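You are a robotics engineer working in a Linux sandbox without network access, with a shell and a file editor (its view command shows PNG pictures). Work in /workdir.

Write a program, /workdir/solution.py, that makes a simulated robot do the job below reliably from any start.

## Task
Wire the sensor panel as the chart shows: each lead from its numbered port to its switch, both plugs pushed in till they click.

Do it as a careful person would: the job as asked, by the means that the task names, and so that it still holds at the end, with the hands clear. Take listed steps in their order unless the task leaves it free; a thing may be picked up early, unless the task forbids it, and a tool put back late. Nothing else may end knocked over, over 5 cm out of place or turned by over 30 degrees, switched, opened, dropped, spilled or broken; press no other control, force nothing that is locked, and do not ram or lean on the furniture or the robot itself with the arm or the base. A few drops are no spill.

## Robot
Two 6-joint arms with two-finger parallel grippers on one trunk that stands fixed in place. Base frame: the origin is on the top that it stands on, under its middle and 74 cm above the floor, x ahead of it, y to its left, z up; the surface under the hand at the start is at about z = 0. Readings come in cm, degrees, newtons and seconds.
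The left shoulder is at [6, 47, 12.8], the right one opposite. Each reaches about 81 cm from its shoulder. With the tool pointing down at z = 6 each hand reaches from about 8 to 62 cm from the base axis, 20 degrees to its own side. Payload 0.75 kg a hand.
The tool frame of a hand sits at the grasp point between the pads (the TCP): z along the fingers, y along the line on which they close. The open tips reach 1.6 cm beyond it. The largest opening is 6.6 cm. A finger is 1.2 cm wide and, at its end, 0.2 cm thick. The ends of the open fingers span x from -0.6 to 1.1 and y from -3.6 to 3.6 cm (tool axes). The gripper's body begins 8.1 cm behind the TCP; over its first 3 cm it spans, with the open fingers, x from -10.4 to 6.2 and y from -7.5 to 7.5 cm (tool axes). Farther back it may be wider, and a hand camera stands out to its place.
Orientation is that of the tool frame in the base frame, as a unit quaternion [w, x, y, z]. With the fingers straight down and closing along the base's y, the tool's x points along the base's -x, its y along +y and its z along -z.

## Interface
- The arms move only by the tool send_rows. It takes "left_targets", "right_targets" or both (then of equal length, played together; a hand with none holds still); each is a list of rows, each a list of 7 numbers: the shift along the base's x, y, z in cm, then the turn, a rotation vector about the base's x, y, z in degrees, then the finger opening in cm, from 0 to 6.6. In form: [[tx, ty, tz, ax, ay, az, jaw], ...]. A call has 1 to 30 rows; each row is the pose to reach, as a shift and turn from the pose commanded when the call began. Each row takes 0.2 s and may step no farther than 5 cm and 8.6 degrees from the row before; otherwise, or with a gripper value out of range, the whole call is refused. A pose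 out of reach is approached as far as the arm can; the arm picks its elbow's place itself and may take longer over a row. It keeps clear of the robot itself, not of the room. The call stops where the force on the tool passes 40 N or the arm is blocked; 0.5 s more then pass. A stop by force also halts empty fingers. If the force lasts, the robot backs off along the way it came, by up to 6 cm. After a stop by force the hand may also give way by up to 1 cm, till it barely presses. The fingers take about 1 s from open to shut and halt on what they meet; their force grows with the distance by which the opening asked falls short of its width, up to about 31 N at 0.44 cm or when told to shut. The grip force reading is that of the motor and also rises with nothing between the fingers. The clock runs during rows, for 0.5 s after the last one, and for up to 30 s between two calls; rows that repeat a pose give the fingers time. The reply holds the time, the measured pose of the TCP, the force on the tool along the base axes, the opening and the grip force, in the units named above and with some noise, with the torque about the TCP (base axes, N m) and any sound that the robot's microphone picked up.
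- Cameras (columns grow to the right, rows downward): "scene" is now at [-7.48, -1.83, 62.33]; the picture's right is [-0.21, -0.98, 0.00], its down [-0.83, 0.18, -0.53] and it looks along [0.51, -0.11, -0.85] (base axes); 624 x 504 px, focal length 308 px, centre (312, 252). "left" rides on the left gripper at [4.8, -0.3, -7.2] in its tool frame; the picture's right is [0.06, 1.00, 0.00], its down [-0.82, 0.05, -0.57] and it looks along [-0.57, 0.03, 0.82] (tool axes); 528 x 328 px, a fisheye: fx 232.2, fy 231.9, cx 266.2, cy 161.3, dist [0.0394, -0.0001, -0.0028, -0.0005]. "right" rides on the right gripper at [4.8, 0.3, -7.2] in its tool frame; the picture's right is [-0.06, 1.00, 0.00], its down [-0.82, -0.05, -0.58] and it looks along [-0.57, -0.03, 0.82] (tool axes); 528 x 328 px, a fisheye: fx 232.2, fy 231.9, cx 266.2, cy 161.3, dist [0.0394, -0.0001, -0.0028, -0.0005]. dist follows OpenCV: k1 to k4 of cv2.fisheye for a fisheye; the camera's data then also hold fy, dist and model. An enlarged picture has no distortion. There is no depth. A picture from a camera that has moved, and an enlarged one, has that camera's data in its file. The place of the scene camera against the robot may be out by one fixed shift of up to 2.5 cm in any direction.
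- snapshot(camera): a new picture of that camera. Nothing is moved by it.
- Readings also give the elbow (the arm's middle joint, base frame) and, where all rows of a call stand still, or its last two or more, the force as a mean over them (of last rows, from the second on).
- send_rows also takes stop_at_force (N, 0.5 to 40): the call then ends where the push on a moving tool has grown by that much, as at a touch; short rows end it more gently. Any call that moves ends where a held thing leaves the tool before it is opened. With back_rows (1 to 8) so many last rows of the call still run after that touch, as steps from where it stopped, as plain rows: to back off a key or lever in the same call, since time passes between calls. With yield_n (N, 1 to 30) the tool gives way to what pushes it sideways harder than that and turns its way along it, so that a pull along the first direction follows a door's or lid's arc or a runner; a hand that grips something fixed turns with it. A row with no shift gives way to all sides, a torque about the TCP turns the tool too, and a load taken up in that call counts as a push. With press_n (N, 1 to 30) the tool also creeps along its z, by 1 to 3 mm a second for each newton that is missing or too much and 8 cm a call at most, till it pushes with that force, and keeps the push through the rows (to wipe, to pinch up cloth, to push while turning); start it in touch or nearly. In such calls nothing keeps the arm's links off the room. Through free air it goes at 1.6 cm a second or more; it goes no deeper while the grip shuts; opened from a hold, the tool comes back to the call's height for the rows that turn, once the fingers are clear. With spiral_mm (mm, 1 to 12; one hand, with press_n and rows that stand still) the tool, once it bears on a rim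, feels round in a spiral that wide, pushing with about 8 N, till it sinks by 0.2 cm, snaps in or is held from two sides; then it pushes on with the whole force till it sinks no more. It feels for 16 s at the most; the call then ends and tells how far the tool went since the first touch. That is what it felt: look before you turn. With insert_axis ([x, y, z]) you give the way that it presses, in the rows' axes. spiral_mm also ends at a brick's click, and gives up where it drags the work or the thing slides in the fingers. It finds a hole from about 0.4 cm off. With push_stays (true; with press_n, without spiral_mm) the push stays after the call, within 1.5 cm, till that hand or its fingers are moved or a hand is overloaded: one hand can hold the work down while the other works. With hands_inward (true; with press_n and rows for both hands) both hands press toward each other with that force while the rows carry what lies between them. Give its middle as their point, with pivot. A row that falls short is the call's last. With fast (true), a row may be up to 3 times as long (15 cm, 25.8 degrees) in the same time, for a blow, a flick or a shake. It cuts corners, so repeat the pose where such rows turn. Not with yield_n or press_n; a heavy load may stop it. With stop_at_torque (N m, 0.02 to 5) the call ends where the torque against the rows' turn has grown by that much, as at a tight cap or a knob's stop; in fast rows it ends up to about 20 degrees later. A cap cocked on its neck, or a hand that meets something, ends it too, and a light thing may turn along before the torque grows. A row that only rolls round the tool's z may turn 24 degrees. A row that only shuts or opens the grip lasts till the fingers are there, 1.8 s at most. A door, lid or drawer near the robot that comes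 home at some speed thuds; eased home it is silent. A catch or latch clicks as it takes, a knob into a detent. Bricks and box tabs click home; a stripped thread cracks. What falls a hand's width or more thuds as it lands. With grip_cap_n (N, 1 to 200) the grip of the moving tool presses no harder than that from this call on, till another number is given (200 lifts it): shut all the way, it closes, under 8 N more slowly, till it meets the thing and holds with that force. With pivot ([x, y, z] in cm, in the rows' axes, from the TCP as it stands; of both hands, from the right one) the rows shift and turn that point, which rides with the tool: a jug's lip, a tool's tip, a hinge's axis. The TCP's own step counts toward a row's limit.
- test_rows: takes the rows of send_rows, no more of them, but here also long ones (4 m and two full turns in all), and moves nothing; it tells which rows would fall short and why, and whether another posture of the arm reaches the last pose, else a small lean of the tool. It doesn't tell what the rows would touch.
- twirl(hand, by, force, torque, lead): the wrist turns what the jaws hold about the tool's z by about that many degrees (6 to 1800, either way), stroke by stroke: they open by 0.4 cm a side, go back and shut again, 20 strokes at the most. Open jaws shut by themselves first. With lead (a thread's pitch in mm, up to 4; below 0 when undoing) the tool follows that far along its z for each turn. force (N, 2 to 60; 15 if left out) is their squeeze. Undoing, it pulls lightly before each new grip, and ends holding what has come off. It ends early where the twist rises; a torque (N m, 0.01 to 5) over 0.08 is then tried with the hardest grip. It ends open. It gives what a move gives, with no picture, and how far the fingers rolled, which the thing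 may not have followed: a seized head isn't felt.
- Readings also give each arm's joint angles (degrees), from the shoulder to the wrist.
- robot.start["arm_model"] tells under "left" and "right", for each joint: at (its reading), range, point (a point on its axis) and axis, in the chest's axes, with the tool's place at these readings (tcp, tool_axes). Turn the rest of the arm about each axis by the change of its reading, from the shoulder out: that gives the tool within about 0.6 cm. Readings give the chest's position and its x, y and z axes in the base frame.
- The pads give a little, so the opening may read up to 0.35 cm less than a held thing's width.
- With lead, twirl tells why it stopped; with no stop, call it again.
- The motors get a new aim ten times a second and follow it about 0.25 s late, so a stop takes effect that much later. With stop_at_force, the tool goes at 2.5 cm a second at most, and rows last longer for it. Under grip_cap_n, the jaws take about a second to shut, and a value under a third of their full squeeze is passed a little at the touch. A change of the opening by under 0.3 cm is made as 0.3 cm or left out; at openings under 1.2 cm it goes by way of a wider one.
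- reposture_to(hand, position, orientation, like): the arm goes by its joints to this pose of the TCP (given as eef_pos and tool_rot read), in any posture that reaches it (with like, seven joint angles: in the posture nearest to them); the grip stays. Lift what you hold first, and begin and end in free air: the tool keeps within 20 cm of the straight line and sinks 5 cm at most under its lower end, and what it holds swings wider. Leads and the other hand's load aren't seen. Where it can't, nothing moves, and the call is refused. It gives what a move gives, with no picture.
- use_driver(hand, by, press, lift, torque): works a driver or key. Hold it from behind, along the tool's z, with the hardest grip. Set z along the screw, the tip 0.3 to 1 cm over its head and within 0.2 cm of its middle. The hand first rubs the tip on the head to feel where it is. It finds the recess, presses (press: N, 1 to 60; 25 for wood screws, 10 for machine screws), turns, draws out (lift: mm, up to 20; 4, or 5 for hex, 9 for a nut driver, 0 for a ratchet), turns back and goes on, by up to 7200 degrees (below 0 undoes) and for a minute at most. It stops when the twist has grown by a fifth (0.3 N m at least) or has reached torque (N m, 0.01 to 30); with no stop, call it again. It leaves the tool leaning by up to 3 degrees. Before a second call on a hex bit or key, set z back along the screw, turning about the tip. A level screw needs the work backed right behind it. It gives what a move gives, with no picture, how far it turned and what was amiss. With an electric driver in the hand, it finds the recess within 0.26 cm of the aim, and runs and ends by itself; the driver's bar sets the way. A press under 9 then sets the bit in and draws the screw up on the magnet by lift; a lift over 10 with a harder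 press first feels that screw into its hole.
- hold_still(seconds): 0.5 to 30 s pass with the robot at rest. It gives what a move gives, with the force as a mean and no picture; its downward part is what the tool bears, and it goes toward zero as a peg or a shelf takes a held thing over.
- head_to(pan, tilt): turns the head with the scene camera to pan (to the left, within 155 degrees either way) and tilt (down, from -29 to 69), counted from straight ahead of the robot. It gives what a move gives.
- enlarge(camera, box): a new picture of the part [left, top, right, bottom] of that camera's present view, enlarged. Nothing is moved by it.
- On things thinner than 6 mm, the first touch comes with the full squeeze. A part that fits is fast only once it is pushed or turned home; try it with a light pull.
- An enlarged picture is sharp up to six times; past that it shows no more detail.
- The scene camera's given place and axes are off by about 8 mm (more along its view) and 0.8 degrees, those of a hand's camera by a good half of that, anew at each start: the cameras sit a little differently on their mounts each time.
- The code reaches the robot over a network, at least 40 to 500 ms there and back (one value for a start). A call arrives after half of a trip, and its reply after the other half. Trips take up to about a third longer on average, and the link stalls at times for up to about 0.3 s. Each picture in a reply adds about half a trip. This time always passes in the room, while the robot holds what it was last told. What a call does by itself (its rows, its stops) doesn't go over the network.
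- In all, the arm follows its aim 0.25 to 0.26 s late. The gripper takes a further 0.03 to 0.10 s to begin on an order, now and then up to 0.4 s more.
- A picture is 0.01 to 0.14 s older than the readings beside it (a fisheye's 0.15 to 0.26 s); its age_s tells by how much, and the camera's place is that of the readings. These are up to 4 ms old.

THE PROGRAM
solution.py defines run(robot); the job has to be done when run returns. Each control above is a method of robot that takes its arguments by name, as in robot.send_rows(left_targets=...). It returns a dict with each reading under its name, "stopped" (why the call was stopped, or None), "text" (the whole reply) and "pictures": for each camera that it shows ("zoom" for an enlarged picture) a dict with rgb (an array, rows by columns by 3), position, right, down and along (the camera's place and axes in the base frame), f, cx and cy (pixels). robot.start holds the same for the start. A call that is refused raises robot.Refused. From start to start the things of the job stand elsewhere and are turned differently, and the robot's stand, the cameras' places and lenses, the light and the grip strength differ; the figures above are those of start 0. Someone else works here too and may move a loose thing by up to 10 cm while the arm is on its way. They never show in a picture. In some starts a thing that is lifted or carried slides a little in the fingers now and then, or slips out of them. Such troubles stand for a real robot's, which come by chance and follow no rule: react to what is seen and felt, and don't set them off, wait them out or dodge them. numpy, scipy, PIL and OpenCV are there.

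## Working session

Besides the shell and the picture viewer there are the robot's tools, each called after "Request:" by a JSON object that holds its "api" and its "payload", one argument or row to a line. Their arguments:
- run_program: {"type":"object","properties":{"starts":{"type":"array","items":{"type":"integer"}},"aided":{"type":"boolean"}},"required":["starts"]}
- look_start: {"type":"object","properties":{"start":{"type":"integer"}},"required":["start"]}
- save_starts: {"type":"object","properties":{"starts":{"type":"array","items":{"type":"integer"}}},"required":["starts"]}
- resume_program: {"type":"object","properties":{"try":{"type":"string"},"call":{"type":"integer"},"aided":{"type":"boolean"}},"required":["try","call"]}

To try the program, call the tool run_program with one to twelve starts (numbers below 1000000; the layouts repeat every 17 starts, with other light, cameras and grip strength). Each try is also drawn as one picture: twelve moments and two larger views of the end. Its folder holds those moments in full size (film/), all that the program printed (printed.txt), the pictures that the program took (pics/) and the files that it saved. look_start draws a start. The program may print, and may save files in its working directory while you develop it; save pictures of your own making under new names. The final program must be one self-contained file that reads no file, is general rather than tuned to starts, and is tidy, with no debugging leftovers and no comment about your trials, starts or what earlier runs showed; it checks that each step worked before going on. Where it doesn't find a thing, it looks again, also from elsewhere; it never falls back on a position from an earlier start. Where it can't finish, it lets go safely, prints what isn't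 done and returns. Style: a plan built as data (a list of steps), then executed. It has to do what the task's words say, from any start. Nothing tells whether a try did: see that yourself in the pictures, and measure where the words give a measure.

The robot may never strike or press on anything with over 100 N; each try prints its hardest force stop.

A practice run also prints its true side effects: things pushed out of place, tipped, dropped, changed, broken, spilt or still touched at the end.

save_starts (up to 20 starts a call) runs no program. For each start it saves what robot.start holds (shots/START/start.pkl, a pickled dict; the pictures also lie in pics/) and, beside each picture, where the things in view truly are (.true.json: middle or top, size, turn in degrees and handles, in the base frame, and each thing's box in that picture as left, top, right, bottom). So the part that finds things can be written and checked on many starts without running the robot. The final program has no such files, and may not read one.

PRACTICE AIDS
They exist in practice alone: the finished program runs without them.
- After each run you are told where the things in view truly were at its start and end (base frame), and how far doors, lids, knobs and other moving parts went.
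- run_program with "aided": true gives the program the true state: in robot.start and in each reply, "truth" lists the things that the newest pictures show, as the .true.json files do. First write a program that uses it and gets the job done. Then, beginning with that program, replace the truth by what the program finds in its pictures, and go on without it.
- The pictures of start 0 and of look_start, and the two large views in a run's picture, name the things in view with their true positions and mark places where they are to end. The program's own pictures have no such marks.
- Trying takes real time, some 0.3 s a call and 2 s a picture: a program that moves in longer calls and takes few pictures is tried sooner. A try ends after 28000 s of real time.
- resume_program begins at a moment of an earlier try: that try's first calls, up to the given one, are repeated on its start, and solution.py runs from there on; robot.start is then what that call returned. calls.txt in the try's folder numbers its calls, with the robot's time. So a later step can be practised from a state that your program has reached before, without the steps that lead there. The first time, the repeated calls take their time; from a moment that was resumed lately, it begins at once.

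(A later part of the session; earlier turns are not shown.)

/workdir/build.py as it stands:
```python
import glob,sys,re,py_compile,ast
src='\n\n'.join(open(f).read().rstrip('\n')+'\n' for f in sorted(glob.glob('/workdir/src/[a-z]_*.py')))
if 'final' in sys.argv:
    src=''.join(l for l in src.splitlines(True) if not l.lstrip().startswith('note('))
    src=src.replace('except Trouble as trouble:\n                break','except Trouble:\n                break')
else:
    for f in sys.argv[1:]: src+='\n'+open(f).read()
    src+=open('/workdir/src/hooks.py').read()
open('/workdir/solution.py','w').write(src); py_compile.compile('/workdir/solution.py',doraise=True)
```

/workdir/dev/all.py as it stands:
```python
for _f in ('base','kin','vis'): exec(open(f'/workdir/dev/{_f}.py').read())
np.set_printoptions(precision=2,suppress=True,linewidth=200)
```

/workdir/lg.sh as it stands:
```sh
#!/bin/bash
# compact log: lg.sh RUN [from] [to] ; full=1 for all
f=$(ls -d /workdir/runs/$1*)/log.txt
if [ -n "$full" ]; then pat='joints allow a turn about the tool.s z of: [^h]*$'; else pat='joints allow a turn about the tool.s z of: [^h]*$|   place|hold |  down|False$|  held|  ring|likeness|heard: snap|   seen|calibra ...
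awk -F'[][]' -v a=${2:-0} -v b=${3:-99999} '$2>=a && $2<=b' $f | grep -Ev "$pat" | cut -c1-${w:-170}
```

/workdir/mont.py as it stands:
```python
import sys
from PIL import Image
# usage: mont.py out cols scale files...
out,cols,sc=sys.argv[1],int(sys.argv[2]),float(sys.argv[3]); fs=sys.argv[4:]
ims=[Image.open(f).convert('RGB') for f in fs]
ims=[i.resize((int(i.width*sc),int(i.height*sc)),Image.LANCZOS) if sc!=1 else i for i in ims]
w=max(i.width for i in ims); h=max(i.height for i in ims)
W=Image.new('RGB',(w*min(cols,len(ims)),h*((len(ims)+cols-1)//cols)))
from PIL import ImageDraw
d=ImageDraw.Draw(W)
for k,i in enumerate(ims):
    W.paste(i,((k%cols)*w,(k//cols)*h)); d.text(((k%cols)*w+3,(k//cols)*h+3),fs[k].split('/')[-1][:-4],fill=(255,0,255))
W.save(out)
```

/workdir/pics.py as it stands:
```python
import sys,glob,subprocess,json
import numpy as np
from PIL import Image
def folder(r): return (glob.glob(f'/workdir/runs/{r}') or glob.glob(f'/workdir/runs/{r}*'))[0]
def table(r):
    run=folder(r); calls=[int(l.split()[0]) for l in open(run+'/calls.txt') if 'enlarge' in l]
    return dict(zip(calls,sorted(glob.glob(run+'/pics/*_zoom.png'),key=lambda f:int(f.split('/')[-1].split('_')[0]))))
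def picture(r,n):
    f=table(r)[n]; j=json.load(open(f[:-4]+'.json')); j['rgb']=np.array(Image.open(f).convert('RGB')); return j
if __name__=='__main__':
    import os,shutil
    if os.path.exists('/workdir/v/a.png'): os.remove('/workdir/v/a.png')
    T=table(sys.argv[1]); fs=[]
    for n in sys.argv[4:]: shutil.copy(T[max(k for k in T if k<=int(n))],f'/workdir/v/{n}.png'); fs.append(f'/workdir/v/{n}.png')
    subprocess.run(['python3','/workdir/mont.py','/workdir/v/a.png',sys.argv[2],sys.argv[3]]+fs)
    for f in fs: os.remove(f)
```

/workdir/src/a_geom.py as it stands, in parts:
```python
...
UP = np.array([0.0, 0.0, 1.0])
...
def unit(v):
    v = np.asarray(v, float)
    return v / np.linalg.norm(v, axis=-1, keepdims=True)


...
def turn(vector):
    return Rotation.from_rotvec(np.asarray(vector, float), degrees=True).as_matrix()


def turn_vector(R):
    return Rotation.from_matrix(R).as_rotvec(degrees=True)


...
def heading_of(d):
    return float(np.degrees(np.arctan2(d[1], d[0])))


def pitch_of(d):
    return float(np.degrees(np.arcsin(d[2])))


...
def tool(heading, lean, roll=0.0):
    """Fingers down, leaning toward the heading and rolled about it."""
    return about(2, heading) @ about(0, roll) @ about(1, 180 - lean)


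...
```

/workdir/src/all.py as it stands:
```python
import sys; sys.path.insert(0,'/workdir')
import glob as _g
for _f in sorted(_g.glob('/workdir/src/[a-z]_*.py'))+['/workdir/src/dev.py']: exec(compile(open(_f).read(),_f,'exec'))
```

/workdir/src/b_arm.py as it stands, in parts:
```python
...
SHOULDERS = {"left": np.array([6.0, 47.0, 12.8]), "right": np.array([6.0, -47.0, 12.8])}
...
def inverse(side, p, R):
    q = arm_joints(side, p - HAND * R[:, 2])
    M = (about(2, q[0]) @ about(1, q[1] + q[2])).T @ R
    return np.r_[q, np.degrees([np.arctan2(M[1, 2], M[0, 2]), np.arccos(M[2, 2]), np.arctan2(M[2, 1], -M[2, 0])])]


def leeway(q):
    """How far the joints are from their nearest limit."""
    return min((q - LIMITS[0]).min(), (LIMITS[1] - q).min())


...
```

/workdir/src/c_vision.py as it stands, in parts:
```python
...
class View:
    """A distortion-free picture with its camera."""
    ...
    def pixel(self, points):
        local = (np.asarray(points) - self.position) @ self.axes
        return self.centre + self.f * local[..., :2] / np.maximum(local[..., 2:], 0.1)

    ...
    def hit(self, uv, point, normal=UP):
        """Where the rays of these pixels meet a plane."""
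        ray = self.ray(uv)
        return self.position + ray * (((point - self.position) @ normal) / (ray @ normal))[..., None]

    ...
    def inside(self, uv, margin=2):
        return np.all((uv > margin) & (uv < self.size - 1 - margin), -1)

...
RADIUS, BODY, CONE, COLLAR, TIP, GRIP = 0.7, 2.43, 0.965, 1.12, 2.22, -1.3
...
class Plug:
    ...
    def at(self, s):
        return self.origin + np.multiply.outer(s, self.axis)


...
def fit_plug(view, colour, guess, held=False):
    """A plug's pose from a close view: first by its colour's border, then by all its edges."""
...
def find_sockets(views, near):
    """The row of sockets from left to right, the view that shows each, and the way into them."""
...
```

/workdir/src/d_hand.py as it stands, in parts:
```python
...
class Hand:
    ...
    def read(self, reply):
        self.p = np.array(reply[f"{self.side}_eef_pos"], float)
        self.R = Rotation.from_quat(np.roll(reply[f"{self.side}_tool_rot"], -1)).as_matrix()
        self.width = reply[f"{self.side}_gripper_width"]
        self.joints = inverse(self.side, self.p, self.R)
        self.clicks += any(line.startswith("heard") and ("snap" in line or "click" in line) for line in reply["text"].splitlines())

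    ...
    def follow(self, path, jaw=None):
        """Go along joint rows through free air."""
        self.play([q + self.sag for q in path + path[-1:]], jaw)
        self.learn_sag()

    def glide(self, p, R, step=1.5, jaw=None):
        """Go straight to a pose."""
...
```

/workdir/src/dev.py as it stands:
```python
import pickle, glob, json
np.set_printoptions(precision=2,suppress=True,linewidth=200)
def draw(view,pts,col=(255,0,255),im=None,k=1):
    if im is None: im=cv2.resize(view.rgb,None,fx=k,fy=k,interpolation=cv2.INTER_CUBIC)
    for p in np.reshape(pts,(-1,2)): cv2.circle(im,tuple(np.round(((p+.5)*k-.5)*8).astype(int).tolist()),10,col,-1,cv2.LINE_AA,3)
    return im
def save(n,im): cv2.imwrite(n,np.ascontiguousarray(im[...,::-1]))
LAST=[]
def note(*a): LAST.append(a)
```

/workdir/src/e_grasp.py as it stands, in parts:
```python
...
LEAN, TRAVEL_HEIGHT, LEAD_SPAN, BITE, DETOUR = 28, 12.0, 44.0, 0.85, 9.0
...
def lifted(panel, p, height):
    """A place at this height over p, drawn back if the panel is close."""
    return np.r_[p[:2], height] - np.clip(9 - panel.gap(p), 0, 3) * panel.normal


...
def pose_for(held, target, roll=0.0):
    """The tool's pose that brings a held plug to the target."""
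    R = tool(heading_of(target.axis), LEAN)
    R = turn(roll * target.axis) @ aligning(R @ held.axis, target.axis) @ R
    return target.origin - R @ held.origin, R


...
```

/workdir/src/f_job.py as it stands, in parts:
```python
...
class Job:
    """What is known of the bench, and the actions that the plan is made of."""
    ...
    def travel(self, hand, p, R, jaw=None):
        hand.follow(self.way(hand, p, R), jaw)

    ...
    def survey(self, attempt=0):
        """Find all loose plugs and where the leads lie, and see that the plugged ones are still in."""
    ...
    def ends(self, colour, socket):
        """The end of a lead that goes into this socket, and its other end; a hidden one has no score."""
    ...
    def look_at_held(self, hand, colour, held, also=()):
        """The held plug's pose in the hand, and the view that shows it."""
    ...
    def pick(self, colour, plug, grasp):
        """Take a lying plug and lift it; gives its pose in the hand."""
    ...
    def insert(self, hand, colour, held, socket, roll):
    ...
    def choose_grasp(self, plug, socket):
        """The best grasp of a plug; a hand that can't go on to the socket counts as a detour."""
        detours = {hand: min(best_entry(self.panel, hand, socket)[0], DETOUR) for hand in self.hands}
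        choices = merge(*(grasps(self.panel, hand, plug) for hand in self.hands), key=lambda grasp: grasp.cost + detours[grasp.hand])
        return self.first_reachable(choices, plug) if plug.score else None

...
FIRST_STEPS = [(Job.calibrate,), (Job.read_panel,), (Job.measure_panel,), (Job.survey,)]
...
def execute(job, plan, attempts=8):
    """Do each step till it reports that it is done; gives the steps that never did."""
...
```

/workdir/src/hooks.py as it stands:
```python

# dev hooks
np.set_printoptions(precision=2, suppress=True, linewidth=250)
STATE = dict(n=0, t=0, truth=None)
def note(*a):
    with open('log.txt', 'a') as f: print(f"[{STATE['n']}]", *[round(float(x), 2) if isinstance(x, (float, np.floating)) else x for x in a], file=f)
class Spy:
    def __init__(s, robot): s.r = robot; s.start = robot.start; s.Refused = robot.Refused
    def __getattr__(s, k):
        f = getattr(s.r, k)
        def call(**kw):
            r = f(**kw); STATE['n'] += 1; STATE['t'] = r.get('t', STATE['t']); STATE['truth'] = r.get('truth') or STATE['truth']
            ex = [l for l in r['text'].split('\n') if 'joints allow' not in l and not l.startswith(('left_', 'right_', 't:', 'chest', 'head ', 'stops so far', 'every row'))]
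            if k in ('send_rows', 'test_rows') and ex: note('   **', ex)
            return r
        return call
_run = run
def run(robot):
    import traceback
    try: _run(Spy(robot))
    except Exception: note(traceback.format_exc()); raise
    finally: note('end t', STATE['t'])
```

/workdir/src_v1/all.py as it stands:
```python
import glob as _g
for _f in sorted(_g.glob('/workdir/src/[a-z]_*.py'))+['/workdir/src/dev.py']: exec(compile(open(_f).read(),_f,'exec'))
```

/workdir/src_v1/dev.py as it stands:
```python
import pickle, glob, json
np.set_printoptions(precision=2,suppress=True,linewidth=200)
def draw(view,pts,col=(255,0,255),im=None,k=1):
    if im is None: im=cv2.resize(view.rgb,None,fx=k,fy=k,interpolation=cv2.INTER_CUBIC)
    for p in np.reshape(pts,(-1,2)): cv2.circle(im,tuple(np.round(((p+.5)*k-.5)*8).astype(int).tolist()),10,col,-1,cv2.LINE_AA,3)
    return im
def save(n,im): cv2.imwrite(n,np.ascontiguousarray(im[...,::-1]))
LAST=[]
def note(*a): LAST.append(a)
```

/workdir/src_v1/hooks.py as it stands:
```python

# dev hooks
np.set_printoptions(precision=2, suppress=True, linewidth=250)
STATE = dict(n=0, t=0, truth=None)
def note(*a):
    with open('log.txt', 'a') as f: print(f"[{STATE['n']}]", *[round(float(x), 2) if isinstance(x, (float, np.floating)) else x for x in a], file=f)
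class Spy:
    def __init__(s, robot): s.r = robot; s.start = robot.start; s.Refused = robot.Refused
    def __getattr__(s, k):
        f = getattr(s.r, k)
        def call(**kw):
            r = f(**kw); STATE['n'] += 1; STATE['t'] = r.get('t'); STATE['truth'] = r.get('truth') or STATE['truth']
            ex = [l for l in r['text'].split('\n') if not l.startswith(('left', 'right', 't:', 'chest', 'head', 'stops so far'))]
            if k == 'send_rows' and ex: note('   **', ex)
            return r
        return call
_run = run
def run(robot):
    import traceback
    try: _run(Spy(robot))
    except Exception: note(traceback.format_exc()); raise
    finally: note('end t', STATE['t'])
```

View /workdir/v/a.png

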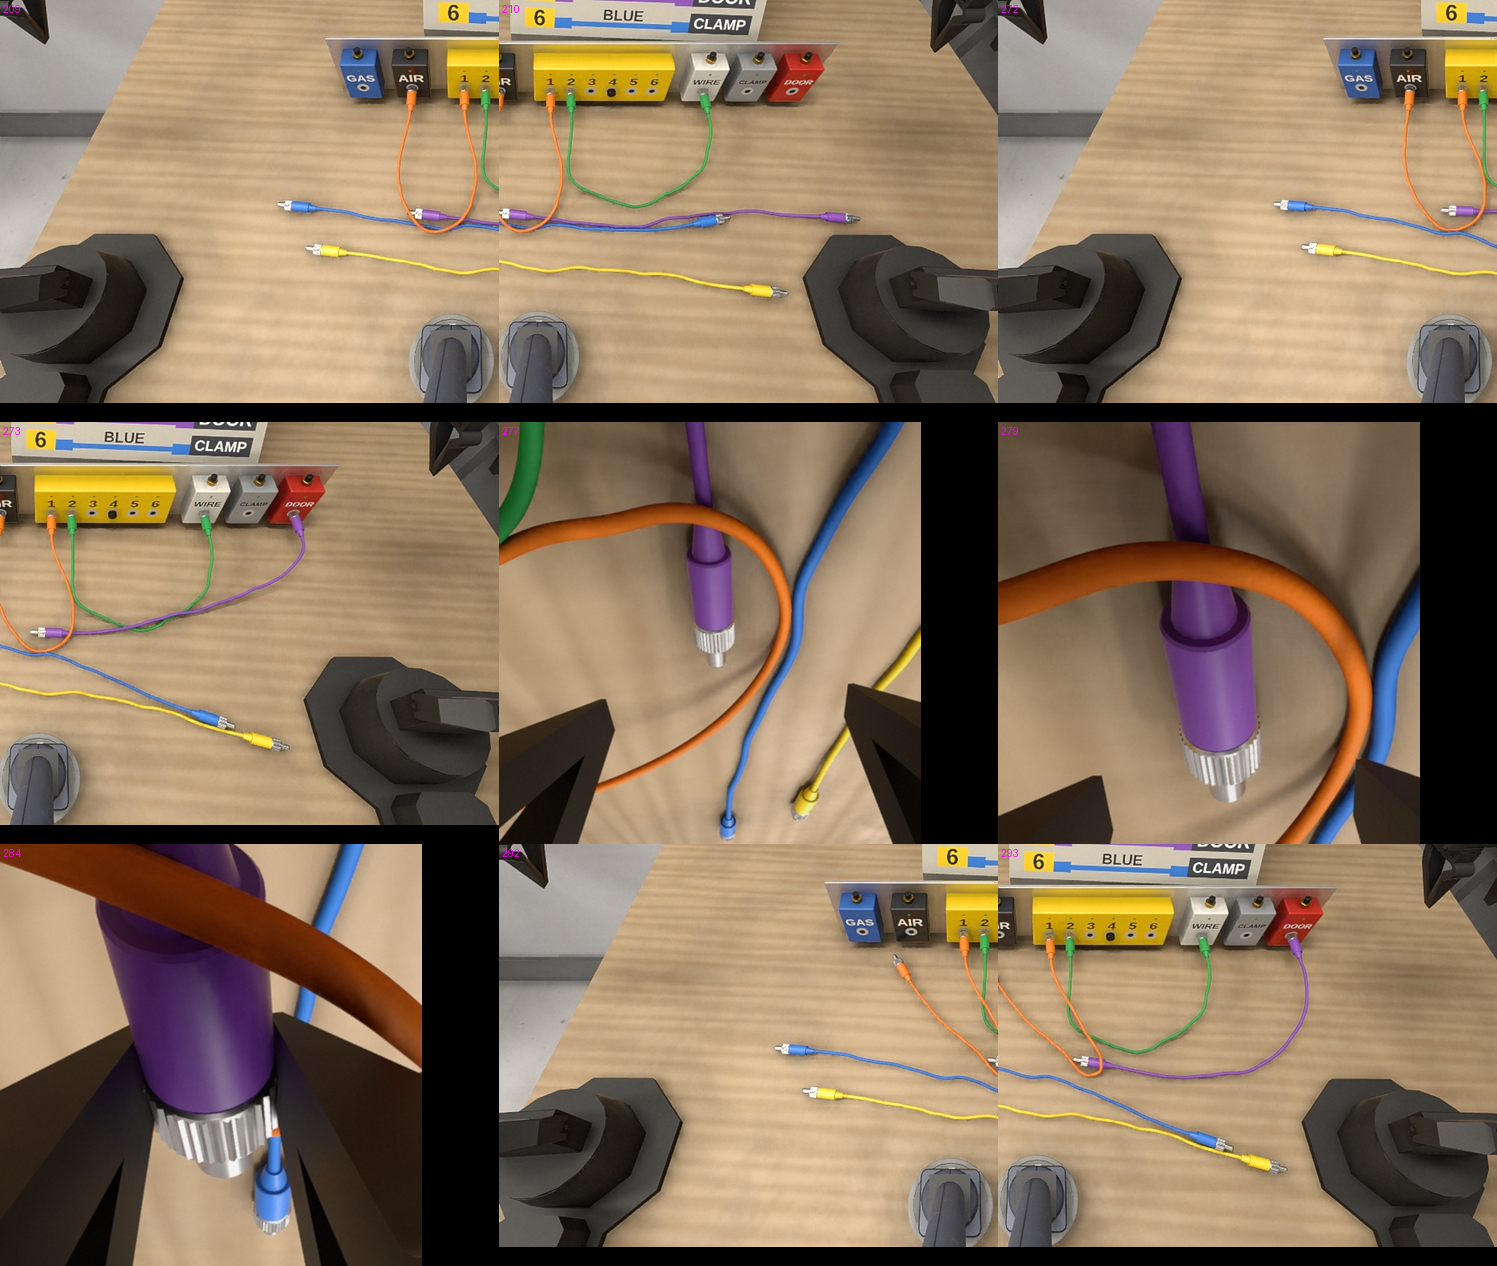

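```bash
cd /workdir && cat > dev/x3.py <<'EOF'
def aloft(hand, p, lean):
    return p, tool(heading_of(p - SHOULDERS[hand.side]), lean)
def run(robot):
    job=Job(robot)
    execute(job, FIRST_STEPS)
    panel=job.panel
    def snap():
        robot.snapshot(camera='scene')
    for colour,socket,P in (('green',7,(15,6)),('orange',1,(15,-14)),('purple',9,(15,0))):
        job.survey()
        plug,other=job.ends(colour,socket); grasp=job.choose_grasp(plug,socket); hand=grasp.hand
        held=job.pick(colour,plug,grasp)
        up=np.array([min(hand.p[0],24),hand.p[1],26.])
        if leeway(inverse(hand.side,up,hand.R))>0: hand.glide(up,hand.R,2)
        snap()
        P=np.array([*P,0.]); out=unit((P-SHOULDERS[hand.side])*[1,1,0])
        top=aloft(hand,P+3*out+54*UP,100); note('top',inverse(hand.side,*top))
        job.travel(hand,*top); snap(); robot.hold_still(seconds=1.5); snap()
        p,R=pose_for(held,Plug(panel.sockets[socket]-(TIP+5)*panel.normal,panel.normal)); p=lifted(panel,p,TRAVEL_HEIGHT)
        spin=turn_vector(R@top[1].T); path=[]
        for t in np.linspace(0,1,26)[1:]:
            q=top[0]+np.sin(t*np.pi/2)*(p-top[0])*[1,1,0]+(1-np.cos(t*np.pi/2))*(p-top[0])*UP
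            path.append(inverse(hand.side,q,turn(t*spin)@top[1]))
        note('leeway',[round(leeway(q)) for q in path]); note(np.array(path)[::4])
        hand.follow(path[:9]); snap(); hand.follow(path[9:17]); snap(); hand.follow(path[17:]); snap()
        held=job.look_at_held(hand,colour,held)[0]
        job.insert(hand,colour,held,socket,0)
        execute(job,[(Job.plug_in,colour,job.wiring[colour][1])],3)
    job.survey()
EOF
python3 - <<'EOF'
exec(open('/workdir/src/all.py').read())
for side,P in (('right',(15,6)),('left',(15,-14)),('right',(15,0))):
    P=np.array([*P,0.]); out=unit((P-SHOULDERS[side])*[1,1,0]); p=P+3*out+54*UP
    for lean in (80,90,100,110,120):
        q=inverse(side,p,tool(heading_of(out),lean)); print(side,lean,q,leeway(q))
EOF
```

```text
right 80 [80.36 11.94 44.56  0.   43.5  -0.  ] -1.4354279352223784
right 90 [80.36  6.43 59.87 -0.   23.7  -0.  ] 8.703284772799506
right 100 [80.36  4.34 69.65  0.    6.01 -0.  ] -8.992091136858654
right 110 [  80.36    4.64   75.86  180.     10.5  -180.  ] -60.0
right 120 [  80.36    6.86   79.03 -180.     25.9   180.  ] -60.0
left 80 [-81.61  33.57  11.97   0.    54.46  -0.  ] -34.03162356113811
left 90 [-81.61  35.69  11.97   0.    42.34   0.  ] -34.03162356113811
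left 100 [-81.61  24.57  39.88   0.    15.56   0.  ] -6.123033426442333
left 110 [ -81.61   23.18   49.05  180.      2.23 -180.  ] -60.0
left 120 [ -81.61   24.93   52.47  180.     17.41 -180.  ] -60.0
right 80 [79.16 -2.08 63.24 -0.   38.84 -0.  ] 17.2413489962521
right 90 [79.16 -5.92 74.94 -0.   20.98  0.  ] 5.979818467543275
right 100 [79.16 -7.44 83.54 -0.    3.9  -0.  ] -11.097535761783872
right 110 [ 79.16  -6.93  89.52 180.    12.6  180.  ] -60.0
right 120 [ 79.16  -4.61  93.02 180.    28.41 180.  ] -60.0
```

```bash
cd /workdir && sed -i "s/(('green',7,(15,6)),('orange',1,(15,-14)),('purple',9,(15,0)))/(('green',7,(15,4)),('orange',1,(15,-6)),('purple',9,(15,0)))/; s/54\*UP,100/53*UP,88/" dev/x3.py && python3 build.py dev/x3.py
```

```text
(no output)
```

Request:
{"api": "run_program", "payload": {
  "starts": [0],
  "aided": true
}}

```text
start 0: the program crashed; ended at 312 s after 209 calls; force stops 0; side effects: none; picture: runs/021_start0/film.png
truly, at the start (base frame, cm): orange lead middle [31.7, 1.1, 0.4]; orange plug middle [31.0, 25.5, 0.7], turned 3.0 degrees; orange plug middle [31.8, -23.3, 0.7], turned 173.0 degrees; green lead middle [33.5, -15.9, 0.4]; green plug middle [35.5, 8.3, 0.7], turned 167.0 degrees; green plug middle [33.7, -40.3, 0.7], turned 1.0 degrees; yellow lead middle [11.3, -6.5, 0.3]; yellow plug middle [14.0, 17.8, 0.7], turned -3.0 degrees; yellow plug middle [8.3, -30.9, 0.7], turned 170.0 degrees; purple lead middle [25.6, -20.5, 0.3]; purple plug middle [27.1, 3.9, 0.7], turned 0.0 degrees; purple plug middle [23.8, -45.0, 0.7], turned 173.0 degrees; blue lead middle [19.4, -1.1, 0.3]; blue plug middle [20.3, 23.4, 0.7], turned 175.0 degrees; blue plug middle [18.8, -25.6, 0.7], turned 2.0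 degrees; wiring chart middle [57.8, -16.1, 17.3], turned -93.0 degrees
truly, at the end (base frame, cm): orange lead middle [25.0, 2.4, 2.8]; orange plug middle [37.8, 7.0, 5.0], turned -96.0 degrees; orange plug middle [37.8, -1.5, 5.0], turned 91.0 degrees; green lead middle [25.9, -15.7, 2.6]; green plug middle [37.8, -4.9, 5.0], turned 90.0 degrees; green plug middle [37.8, -27.0, 5.0], turned 90.0 degrees; yellow lead middle [8.2, -6.4, 0.3]; yellow plug middle [14.3, 17.2, 0.7], turned 78.0 degrees; yellow plug middle [5.5, -30.7, 0.7], turned 104.0 degrees; purple lead middle [23.5, -20.5, 0.3]; purple plug middle [26.5, 3.8, 0.7], turned 78.0 degrees; purple plug middle [19.0, -44.5, 0.7], turned 90.0 degrees; blue lead middle [20.7, -3.9, 0.3]; blue plug middle [21.2, 20.6, 0.7], turned 110.0 degrees; blue plug middle [20.3, -28.4, 0.7], turned 110.0 degrees
Traceback (most recent call last):
  File "solution.py", line 1473, in run
    try: _run(Spy(robot))
         ~~~~^^^^^^^^^^^^
  File "solution.py", line 1435, in run
    plug,other=job.ends(colour,socket); grasp=job.choose_grasp(plug,socket); hand=grasp.hand
                                                                                  ^^^^^^^^^^
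AttributeError: 'NoneType' object has no attribute 'hand'
```

```bash
cd /workdir && ./lg.sh 021 30 | cut -c1-200 | grep -v "^ \[" | head -40; grep -n snapshot runs/021_start0/calls.txt | tr '\n' ' '; fs=$(ls runs/021_start0/pics/*_scene.png | tail -12); python3 mont.py v/a.png 4 0.62 $fs
```

```text
[30] pick green right 20 28 15 4.7 gap 5.6
[39]    shut 1.29 [-0.44 -0.17 -0.01]
[44] top [79.99  1.84 66.43 -0.   23.73 -0.  ]
[49] leeway [11, 14, 17, 20, 23, 26, 28, 31, 33, 35, 36, 38, 39, 40, 41, 41, 41, 41, 41, 41, 40, 39, 38, 37, 36]
[49] [[ 79.59  -1.43  69.14  -5.45  26.42   6.7 ]
[56] insert green 7 right 0
[72]    push 10 [ 1.   -0.05  0.02] [-0.23 -0.19  0.27] True
[76] == plug_in green 3 0
[79] survey {'o': [(30, -21, -71, 0.97), (29, 24, 68, 0.97)], 'y': [(5, -29, -91, 0.99), (14, 17, 77, 0.99)], 'g': [(18, 10, 84, 0.99)], 'b': [(21, 20, 88, 1.0), (20, -26
[80] pick green right 0 28 0 0.0 gap 20.1
[88]    shut 1.29 [ 0.51 -0.01  0.35]
[90] insert green 3 right 0
[108]    push 10 [ 1.26 -0.07  0.01] [-0.34 -0.81  0.32] True
[115] survey {'o': [(30, -21, -71, 0.97), (29, 24, 68, 0.96)], 'y': [(14, 17, 76, 1.0), (5, -29, -91, 0.99)], 'b': [(20, 20, 86, 1.0), (19, -27, -85, 0.99)], 'p': [(18, -
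[116] pick orange left 0 28 0 0.0 gap 9.9
[125]    shut 1.29 [-0.02  0.02  0.11]
[129] top [-80.36   6.16  60.86   0.    24.98  -0.  ]
[134] leeway [13, 16, 16, 17, 18, 19, 21, 22, 24, 26, 28, 31, 33, 35, 37, 39, 41, 43, 45, 46, 47, 47, 47, 48, 48]
[134] [[-80.25   4.95  61.13   5.67  28.09  -6.84]
[141] insert orange 1 left 0
[158]    push 12 [ 1.19 -0.01  0.02] [ 0.24 -1.02 -0.51] True
[162] == plug_in orange 2 0
[165] survey {'o': [(17, -29, -92, 0.98)], 'y': [(13, 17, 72, 1.0), (5, -29, -91, 0.99)], 'b': [(20, 20, 89, 0.99), (19, -27, -86, 0.98)], 'p': [(18, -42, -103, 0.99)]}
[166] pick orange right 10 22 0 0.8 gap 21.0
[175]    shut 1.29 [ 0.02 -0.03  0.02]
[177] insert orange 2 right 0
[194]    push 12 [ 1.14 -0.07  0.01] [-0.61 -0.92  0.43] True
[201] survey {'y': [(13, 17, 73, 0.99), (5, -29, -91, 0.99)], 'b': [(20, 20, 89, 0.99), (19, -27, -85, 0.99)], 'p': [(18, -42, -103, 0.99), (26, 4, 80, 0.97)]}
[202]    ** ["right hand would fall short: row 26 (row 26: the arm would meet the robot's body; short by 7.7 cm and 0.0 degrees; no clear posture reaches the last pose fr
[203]    ** ["right hand would fall short: row 26 (row 26: the arm would meet the robot's body; short by 7.7 cm and 0.0 degrees; no clear posture reaches the last pose fr
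[204]    ** ["right hand would fall short: row 27 (row 27: the arm would meet the robot's body; short by 7.6 cm and 0.0 degrees; no clear posture reaches the last pose fr
[205]    ** ["right hand would fall short: row 26 (row 26: the arm would meet the robot's body; short by 7.7 cm and 0.0 degrees; no clear posture reaches the last pose fr
[206]    ** ["right hand would fall short: row 24 (row 24: the arm would meet the robot's body; short by 7.2 cm and 0.0 degrees; no clear posture reaches the last pose fr
[207]    ** ["right hand would fall short: row 27 (row 27: the arm would meet the robot's body; short by 7.6 cm and 0.0 degrees; no clear posture reaches the last pose fr
[208]    ** ["right hand would fall short: row 26 (row 26: the arm would meet the robot's body; short by 7.6 cm and 0.0 degrees; no clear posture reaches the last pose fr
[209]    ** ["right hand would fall short: row 25 (row 25: the arm would meet the robot's body; short by 7.1 cm and 0.0 degrees; no clear posture reaches the last pose fr
[209] Traceback (most recent call last):
[209] end t 308.9
12:12 13.3 s snapshot 44:44 64.5 s snapshot 47:47 73.1 s snapshot 49:49 75.8 s snapshot 51:51 78.9 s snapshot 53:53 81.8 s snapshot 55:55 84.7 s snapshot 129:129 195.4 s snapshot 132:132 205.8 s snapshot 134:134 208.4 s snapshot 136:136 211.6 s snapshot 138:138 214.5 s snapshot 140:140 217.4 s snapshot 
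```

View /workdir/v/a.png

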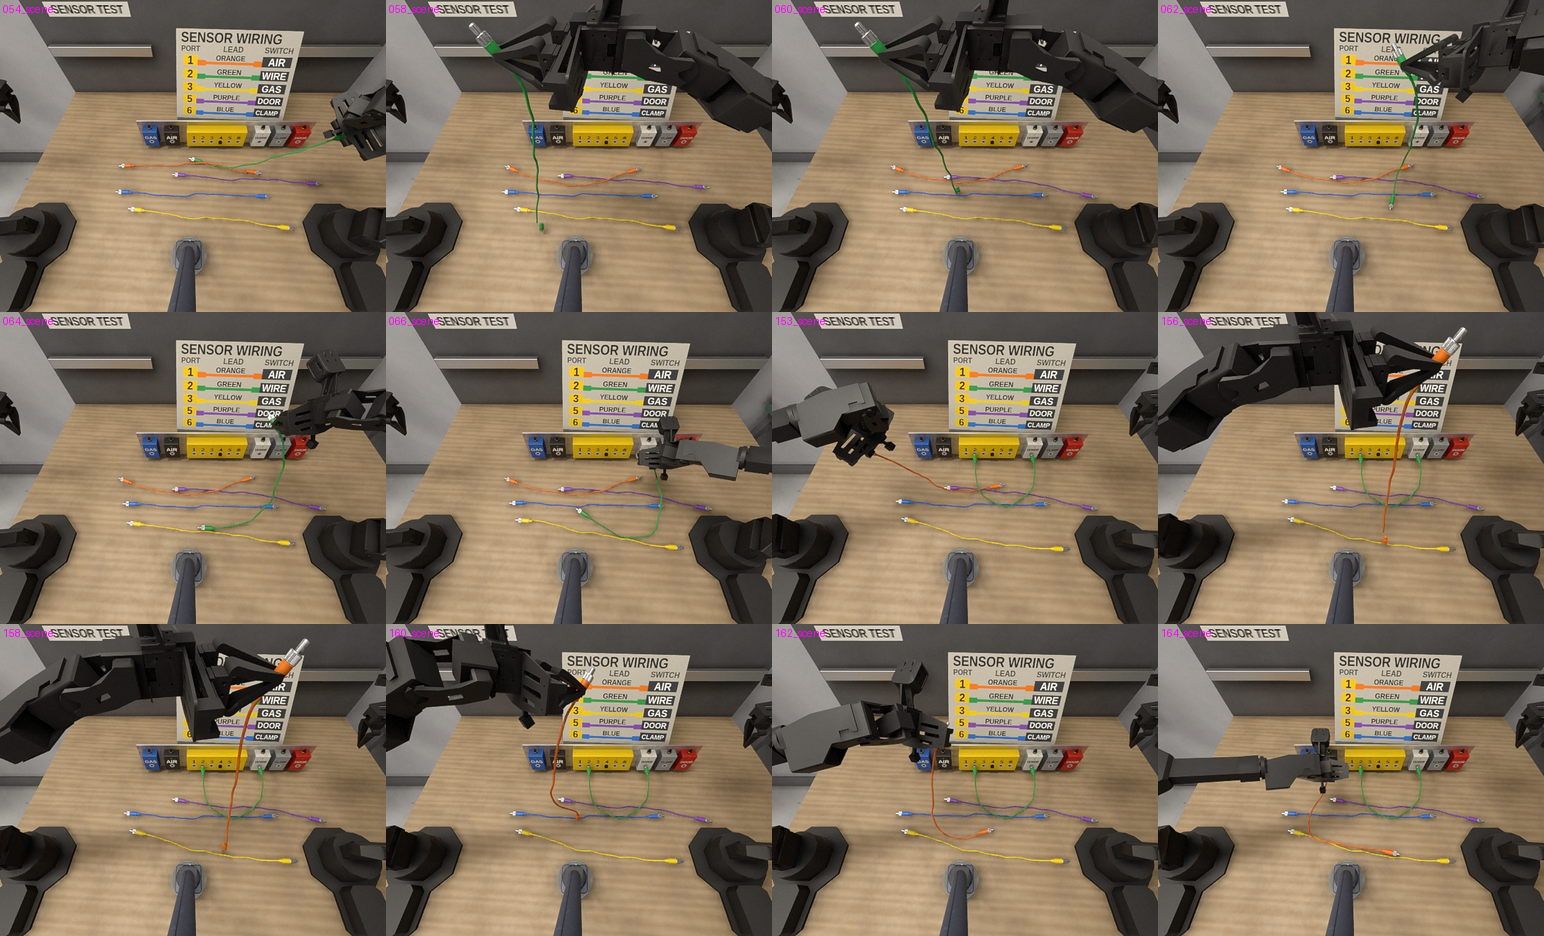

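```bash
cd /workdir && cat > dev/x4.py <<'EOF'
def run(robot):
    for pan,tilt in ((0,56),(-12,58)):
        robot.head_to(pan=pan,tilt=tilt)
        sc=View(robot.snapshot(camera='scene')['pictures']['scene'])
        for y in (-4,-30,14):
            uv=sc.pixel(np.array([37.,y,5])); robot.enlarge(camera='scene',box=[int(b) for b in np.r_[uv-[52,42],uv+[52,42]]])
EOF
python3 build.py dev/x4.py
```

```text
(no output)
```

Request:
{"api": "resume_program", "payload": {
  "try": "020_start0",
  "call": 602,
  "aided": true
}}

```text
start 0: the program ran to its end; ended at 982 s after 10 calls; force stops 0; side effects: none; picture: runs/022_start0/film.png
truly, at the start (base frame, cm): orange lead middle [31.7, 1.1, 0.4]; orange plug middle [31.0, 25.5, 0.7], turned 3.0 degrees; orange plug middle [31.8, -23.3, 0.7], turned 173.0 degrees; green lead middle [33.5, -15.9, 0.4]; green plug middle [35.5, 8.3, 0.7], turned 167.0 degrees; green plug middle [33.7, -40.3, 0.7], turned 1.0 degrees; yellow lead middle [11.3, -6.5, 0.3]; yellow plug middle [14.0, 17.8, 0.7], turned -3.0 degrees; yellow plug middle [8.3, -30.9, 0.7], turned 170.0 degrees; purple lead middle [25.6, -20.5, 0.3]; purple plug middle [27.1, 3.9, 0.7], turned 0.0 degrees; purple plug middle [23.8, -45.0, 0.7], turned 173.0 degrees; blue lead middle [19.4, -1.1, 0.3]; blue plug middle [20.3, 23.4, 0.7], turned 175.0 degrees; blue plug middle [18.8, -25.6, 0.7], turned 2.0 degrees; wiring chart middle [57.8, -16.1, 17.3], turned -93.0 degrees
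truly, at the end (base frame, cm): orange lead middle [23.4, -0.9, 1.9]; orange plug middle [25.6, 15.3, 0.7], turned 154.0 degrees; orange plug middle [37.4, -1.5, 4.9], turned 90.0 degrees; green lead middle [29.7, -11.2, 3.5]; green plug middle [37.8, -4.9, 5.0], turned -88.0 degrees; green plug middle [37.8, -26.9, 5.0], turned 88.0 degrees; yellow lead middle [27.3, 0.7, 3.6]; yellow plug middle [37.8, 15.0, 5.0], turned 91.0 degrees; yellow plug middle [37.7, -8.3, 5.0], turned 90.0 degrees; purple lead middle [30.8, -23.6, 4.0]; purple plug middle [37.8, -15.1, 4.9], turned 90.0 degrees; purple plug middle [37.7, -41.9, 5.0], turned 86.0 degrees; blue lead middle [31.9, -21.7, 4.9]; blue plug middle [35.9, -16.0, 1.0], turned 91.0 degrees; blue plug middle [37.8, -34.5, 5.0], turned 89.0 degrees; wiring chart middle [57.8, -16.1, 17.3], turned -93.0 degrees
```

```bash
cd /workdir && python3 mont.py v/a.png 3 0.8 $(ls runs/022_start0/pics/*_zoom.png | tail -6 | head -3)
```

```text
(no output)
```

View /workdir/v/a.png

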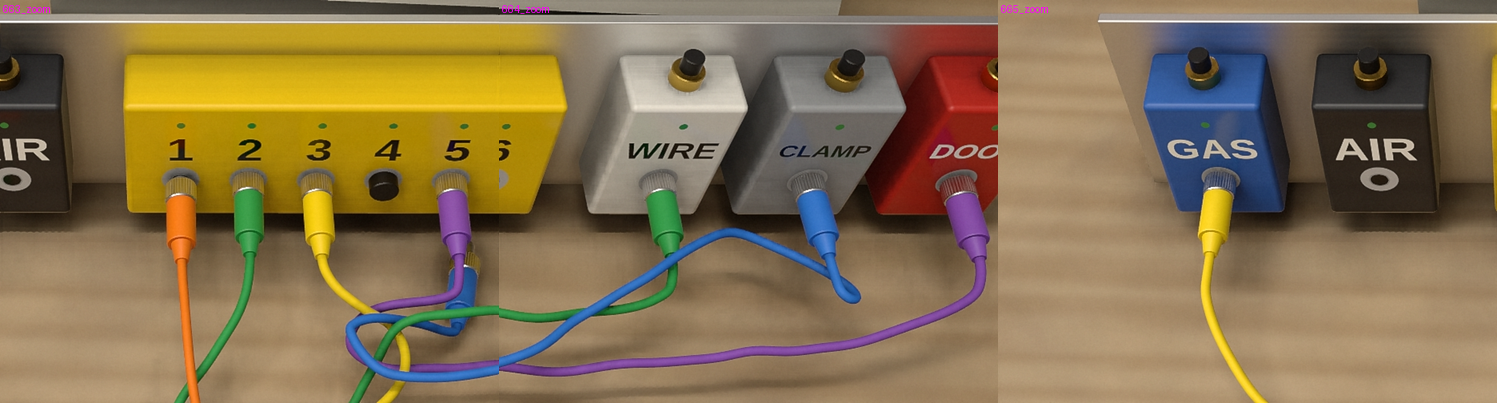

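```bash
cd /workdir && cat > dev/t_seat.py <<'EOF'
exec(open('/workdir/src/all.py').read())
import pics
from PIL import Image
found,n=find_sockets([View(pics.picture('020',k)) for k in (13,14)],np.array([38.,-8,7])); S=np.array([c for c,_ in found])
fs=sorted(glob.glob('runs/022_start0/pics/*_zoom.png'))[-6:]
P={0:'yellow',2:'orange',3:'green',4:'yellow',5:'purple',7:'green',8:'blue',9:'purple',1:'orange',6:'blue'}
for f in fs:
    j=json.load(open(f[:-4]+'.json')); j['rgb']=np.array(Image.open(f).convert('RGB')); v=View(j); print(f)
    for k,c in P.items():
        g=Plug(S[k]-COLLAR*n,n)
        if v.inside(v.pixel(g.at(np.array([-4,1]))),15).all():
            r=fit_plug(v,c,g); o=v.hit(v.pixel(r.origin),5*UP)-g.origin
            print(' ',k,c,o,round(heading_of(r.axis)),round(pitch_of(r.axis)),round(r.score,2))
EOF
python3 dev/t_seat.py
```

```text
runs/022_start0/pics/663_zoom.png
  2 orange [-0.29 -0.01  0.  ] 0 3 0.67
  3 green [0.08 0.02 0.  ] -1 2 0.75
  4 yellow [-0.02 -0.01  0.  ] 1 2 0.77
  5 purple [0.03 0.04 0.  ] -1 2 0.73
runs/022_start0/pics/664_zoom.png
  7 green [0.07 0.06 0.  ] -2 1 0.7
  8 blue [0.09 0.03 0.  ] 0 2 0.67
runs/022_start0/pics/665_zoom.png
  0 yellow [ 0.07 -0.03  0.  ] 0 2 0.68
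  1 orange [0.02 0.16 0.  ] 3 2 0.23
runs/022_start0/pics/668_zoom.png
  2 orange [-0.32 -0.13  0.  ] 0 2 0.73
  3 green [ 0.06 -0.09 -0.  ] 0 1 0.74
  4 yellow [-0.03 -0.13  0.  ] 1 1 0.81
  5 purple [ 0.02 -0.08  0.  ] -1 1 0.75
runs/022_start0/pics/669_zoom.png
  7 green [ 0.09 -0.07  0.  ] -2 2 0.71
  8 blue [ 0.09 -0.1   0.  ] -1 1 0.7
  9 purple [-0.04 -0.03  0.  ] -3 2 0.7
runs/022_start0/pics/670_zoom.png
  0 yellow [ 0.02 -0.17  0.  ] 0 2 0.7
  1 orange [-0.04  0.05  0.  ] 2 1 0.24
```

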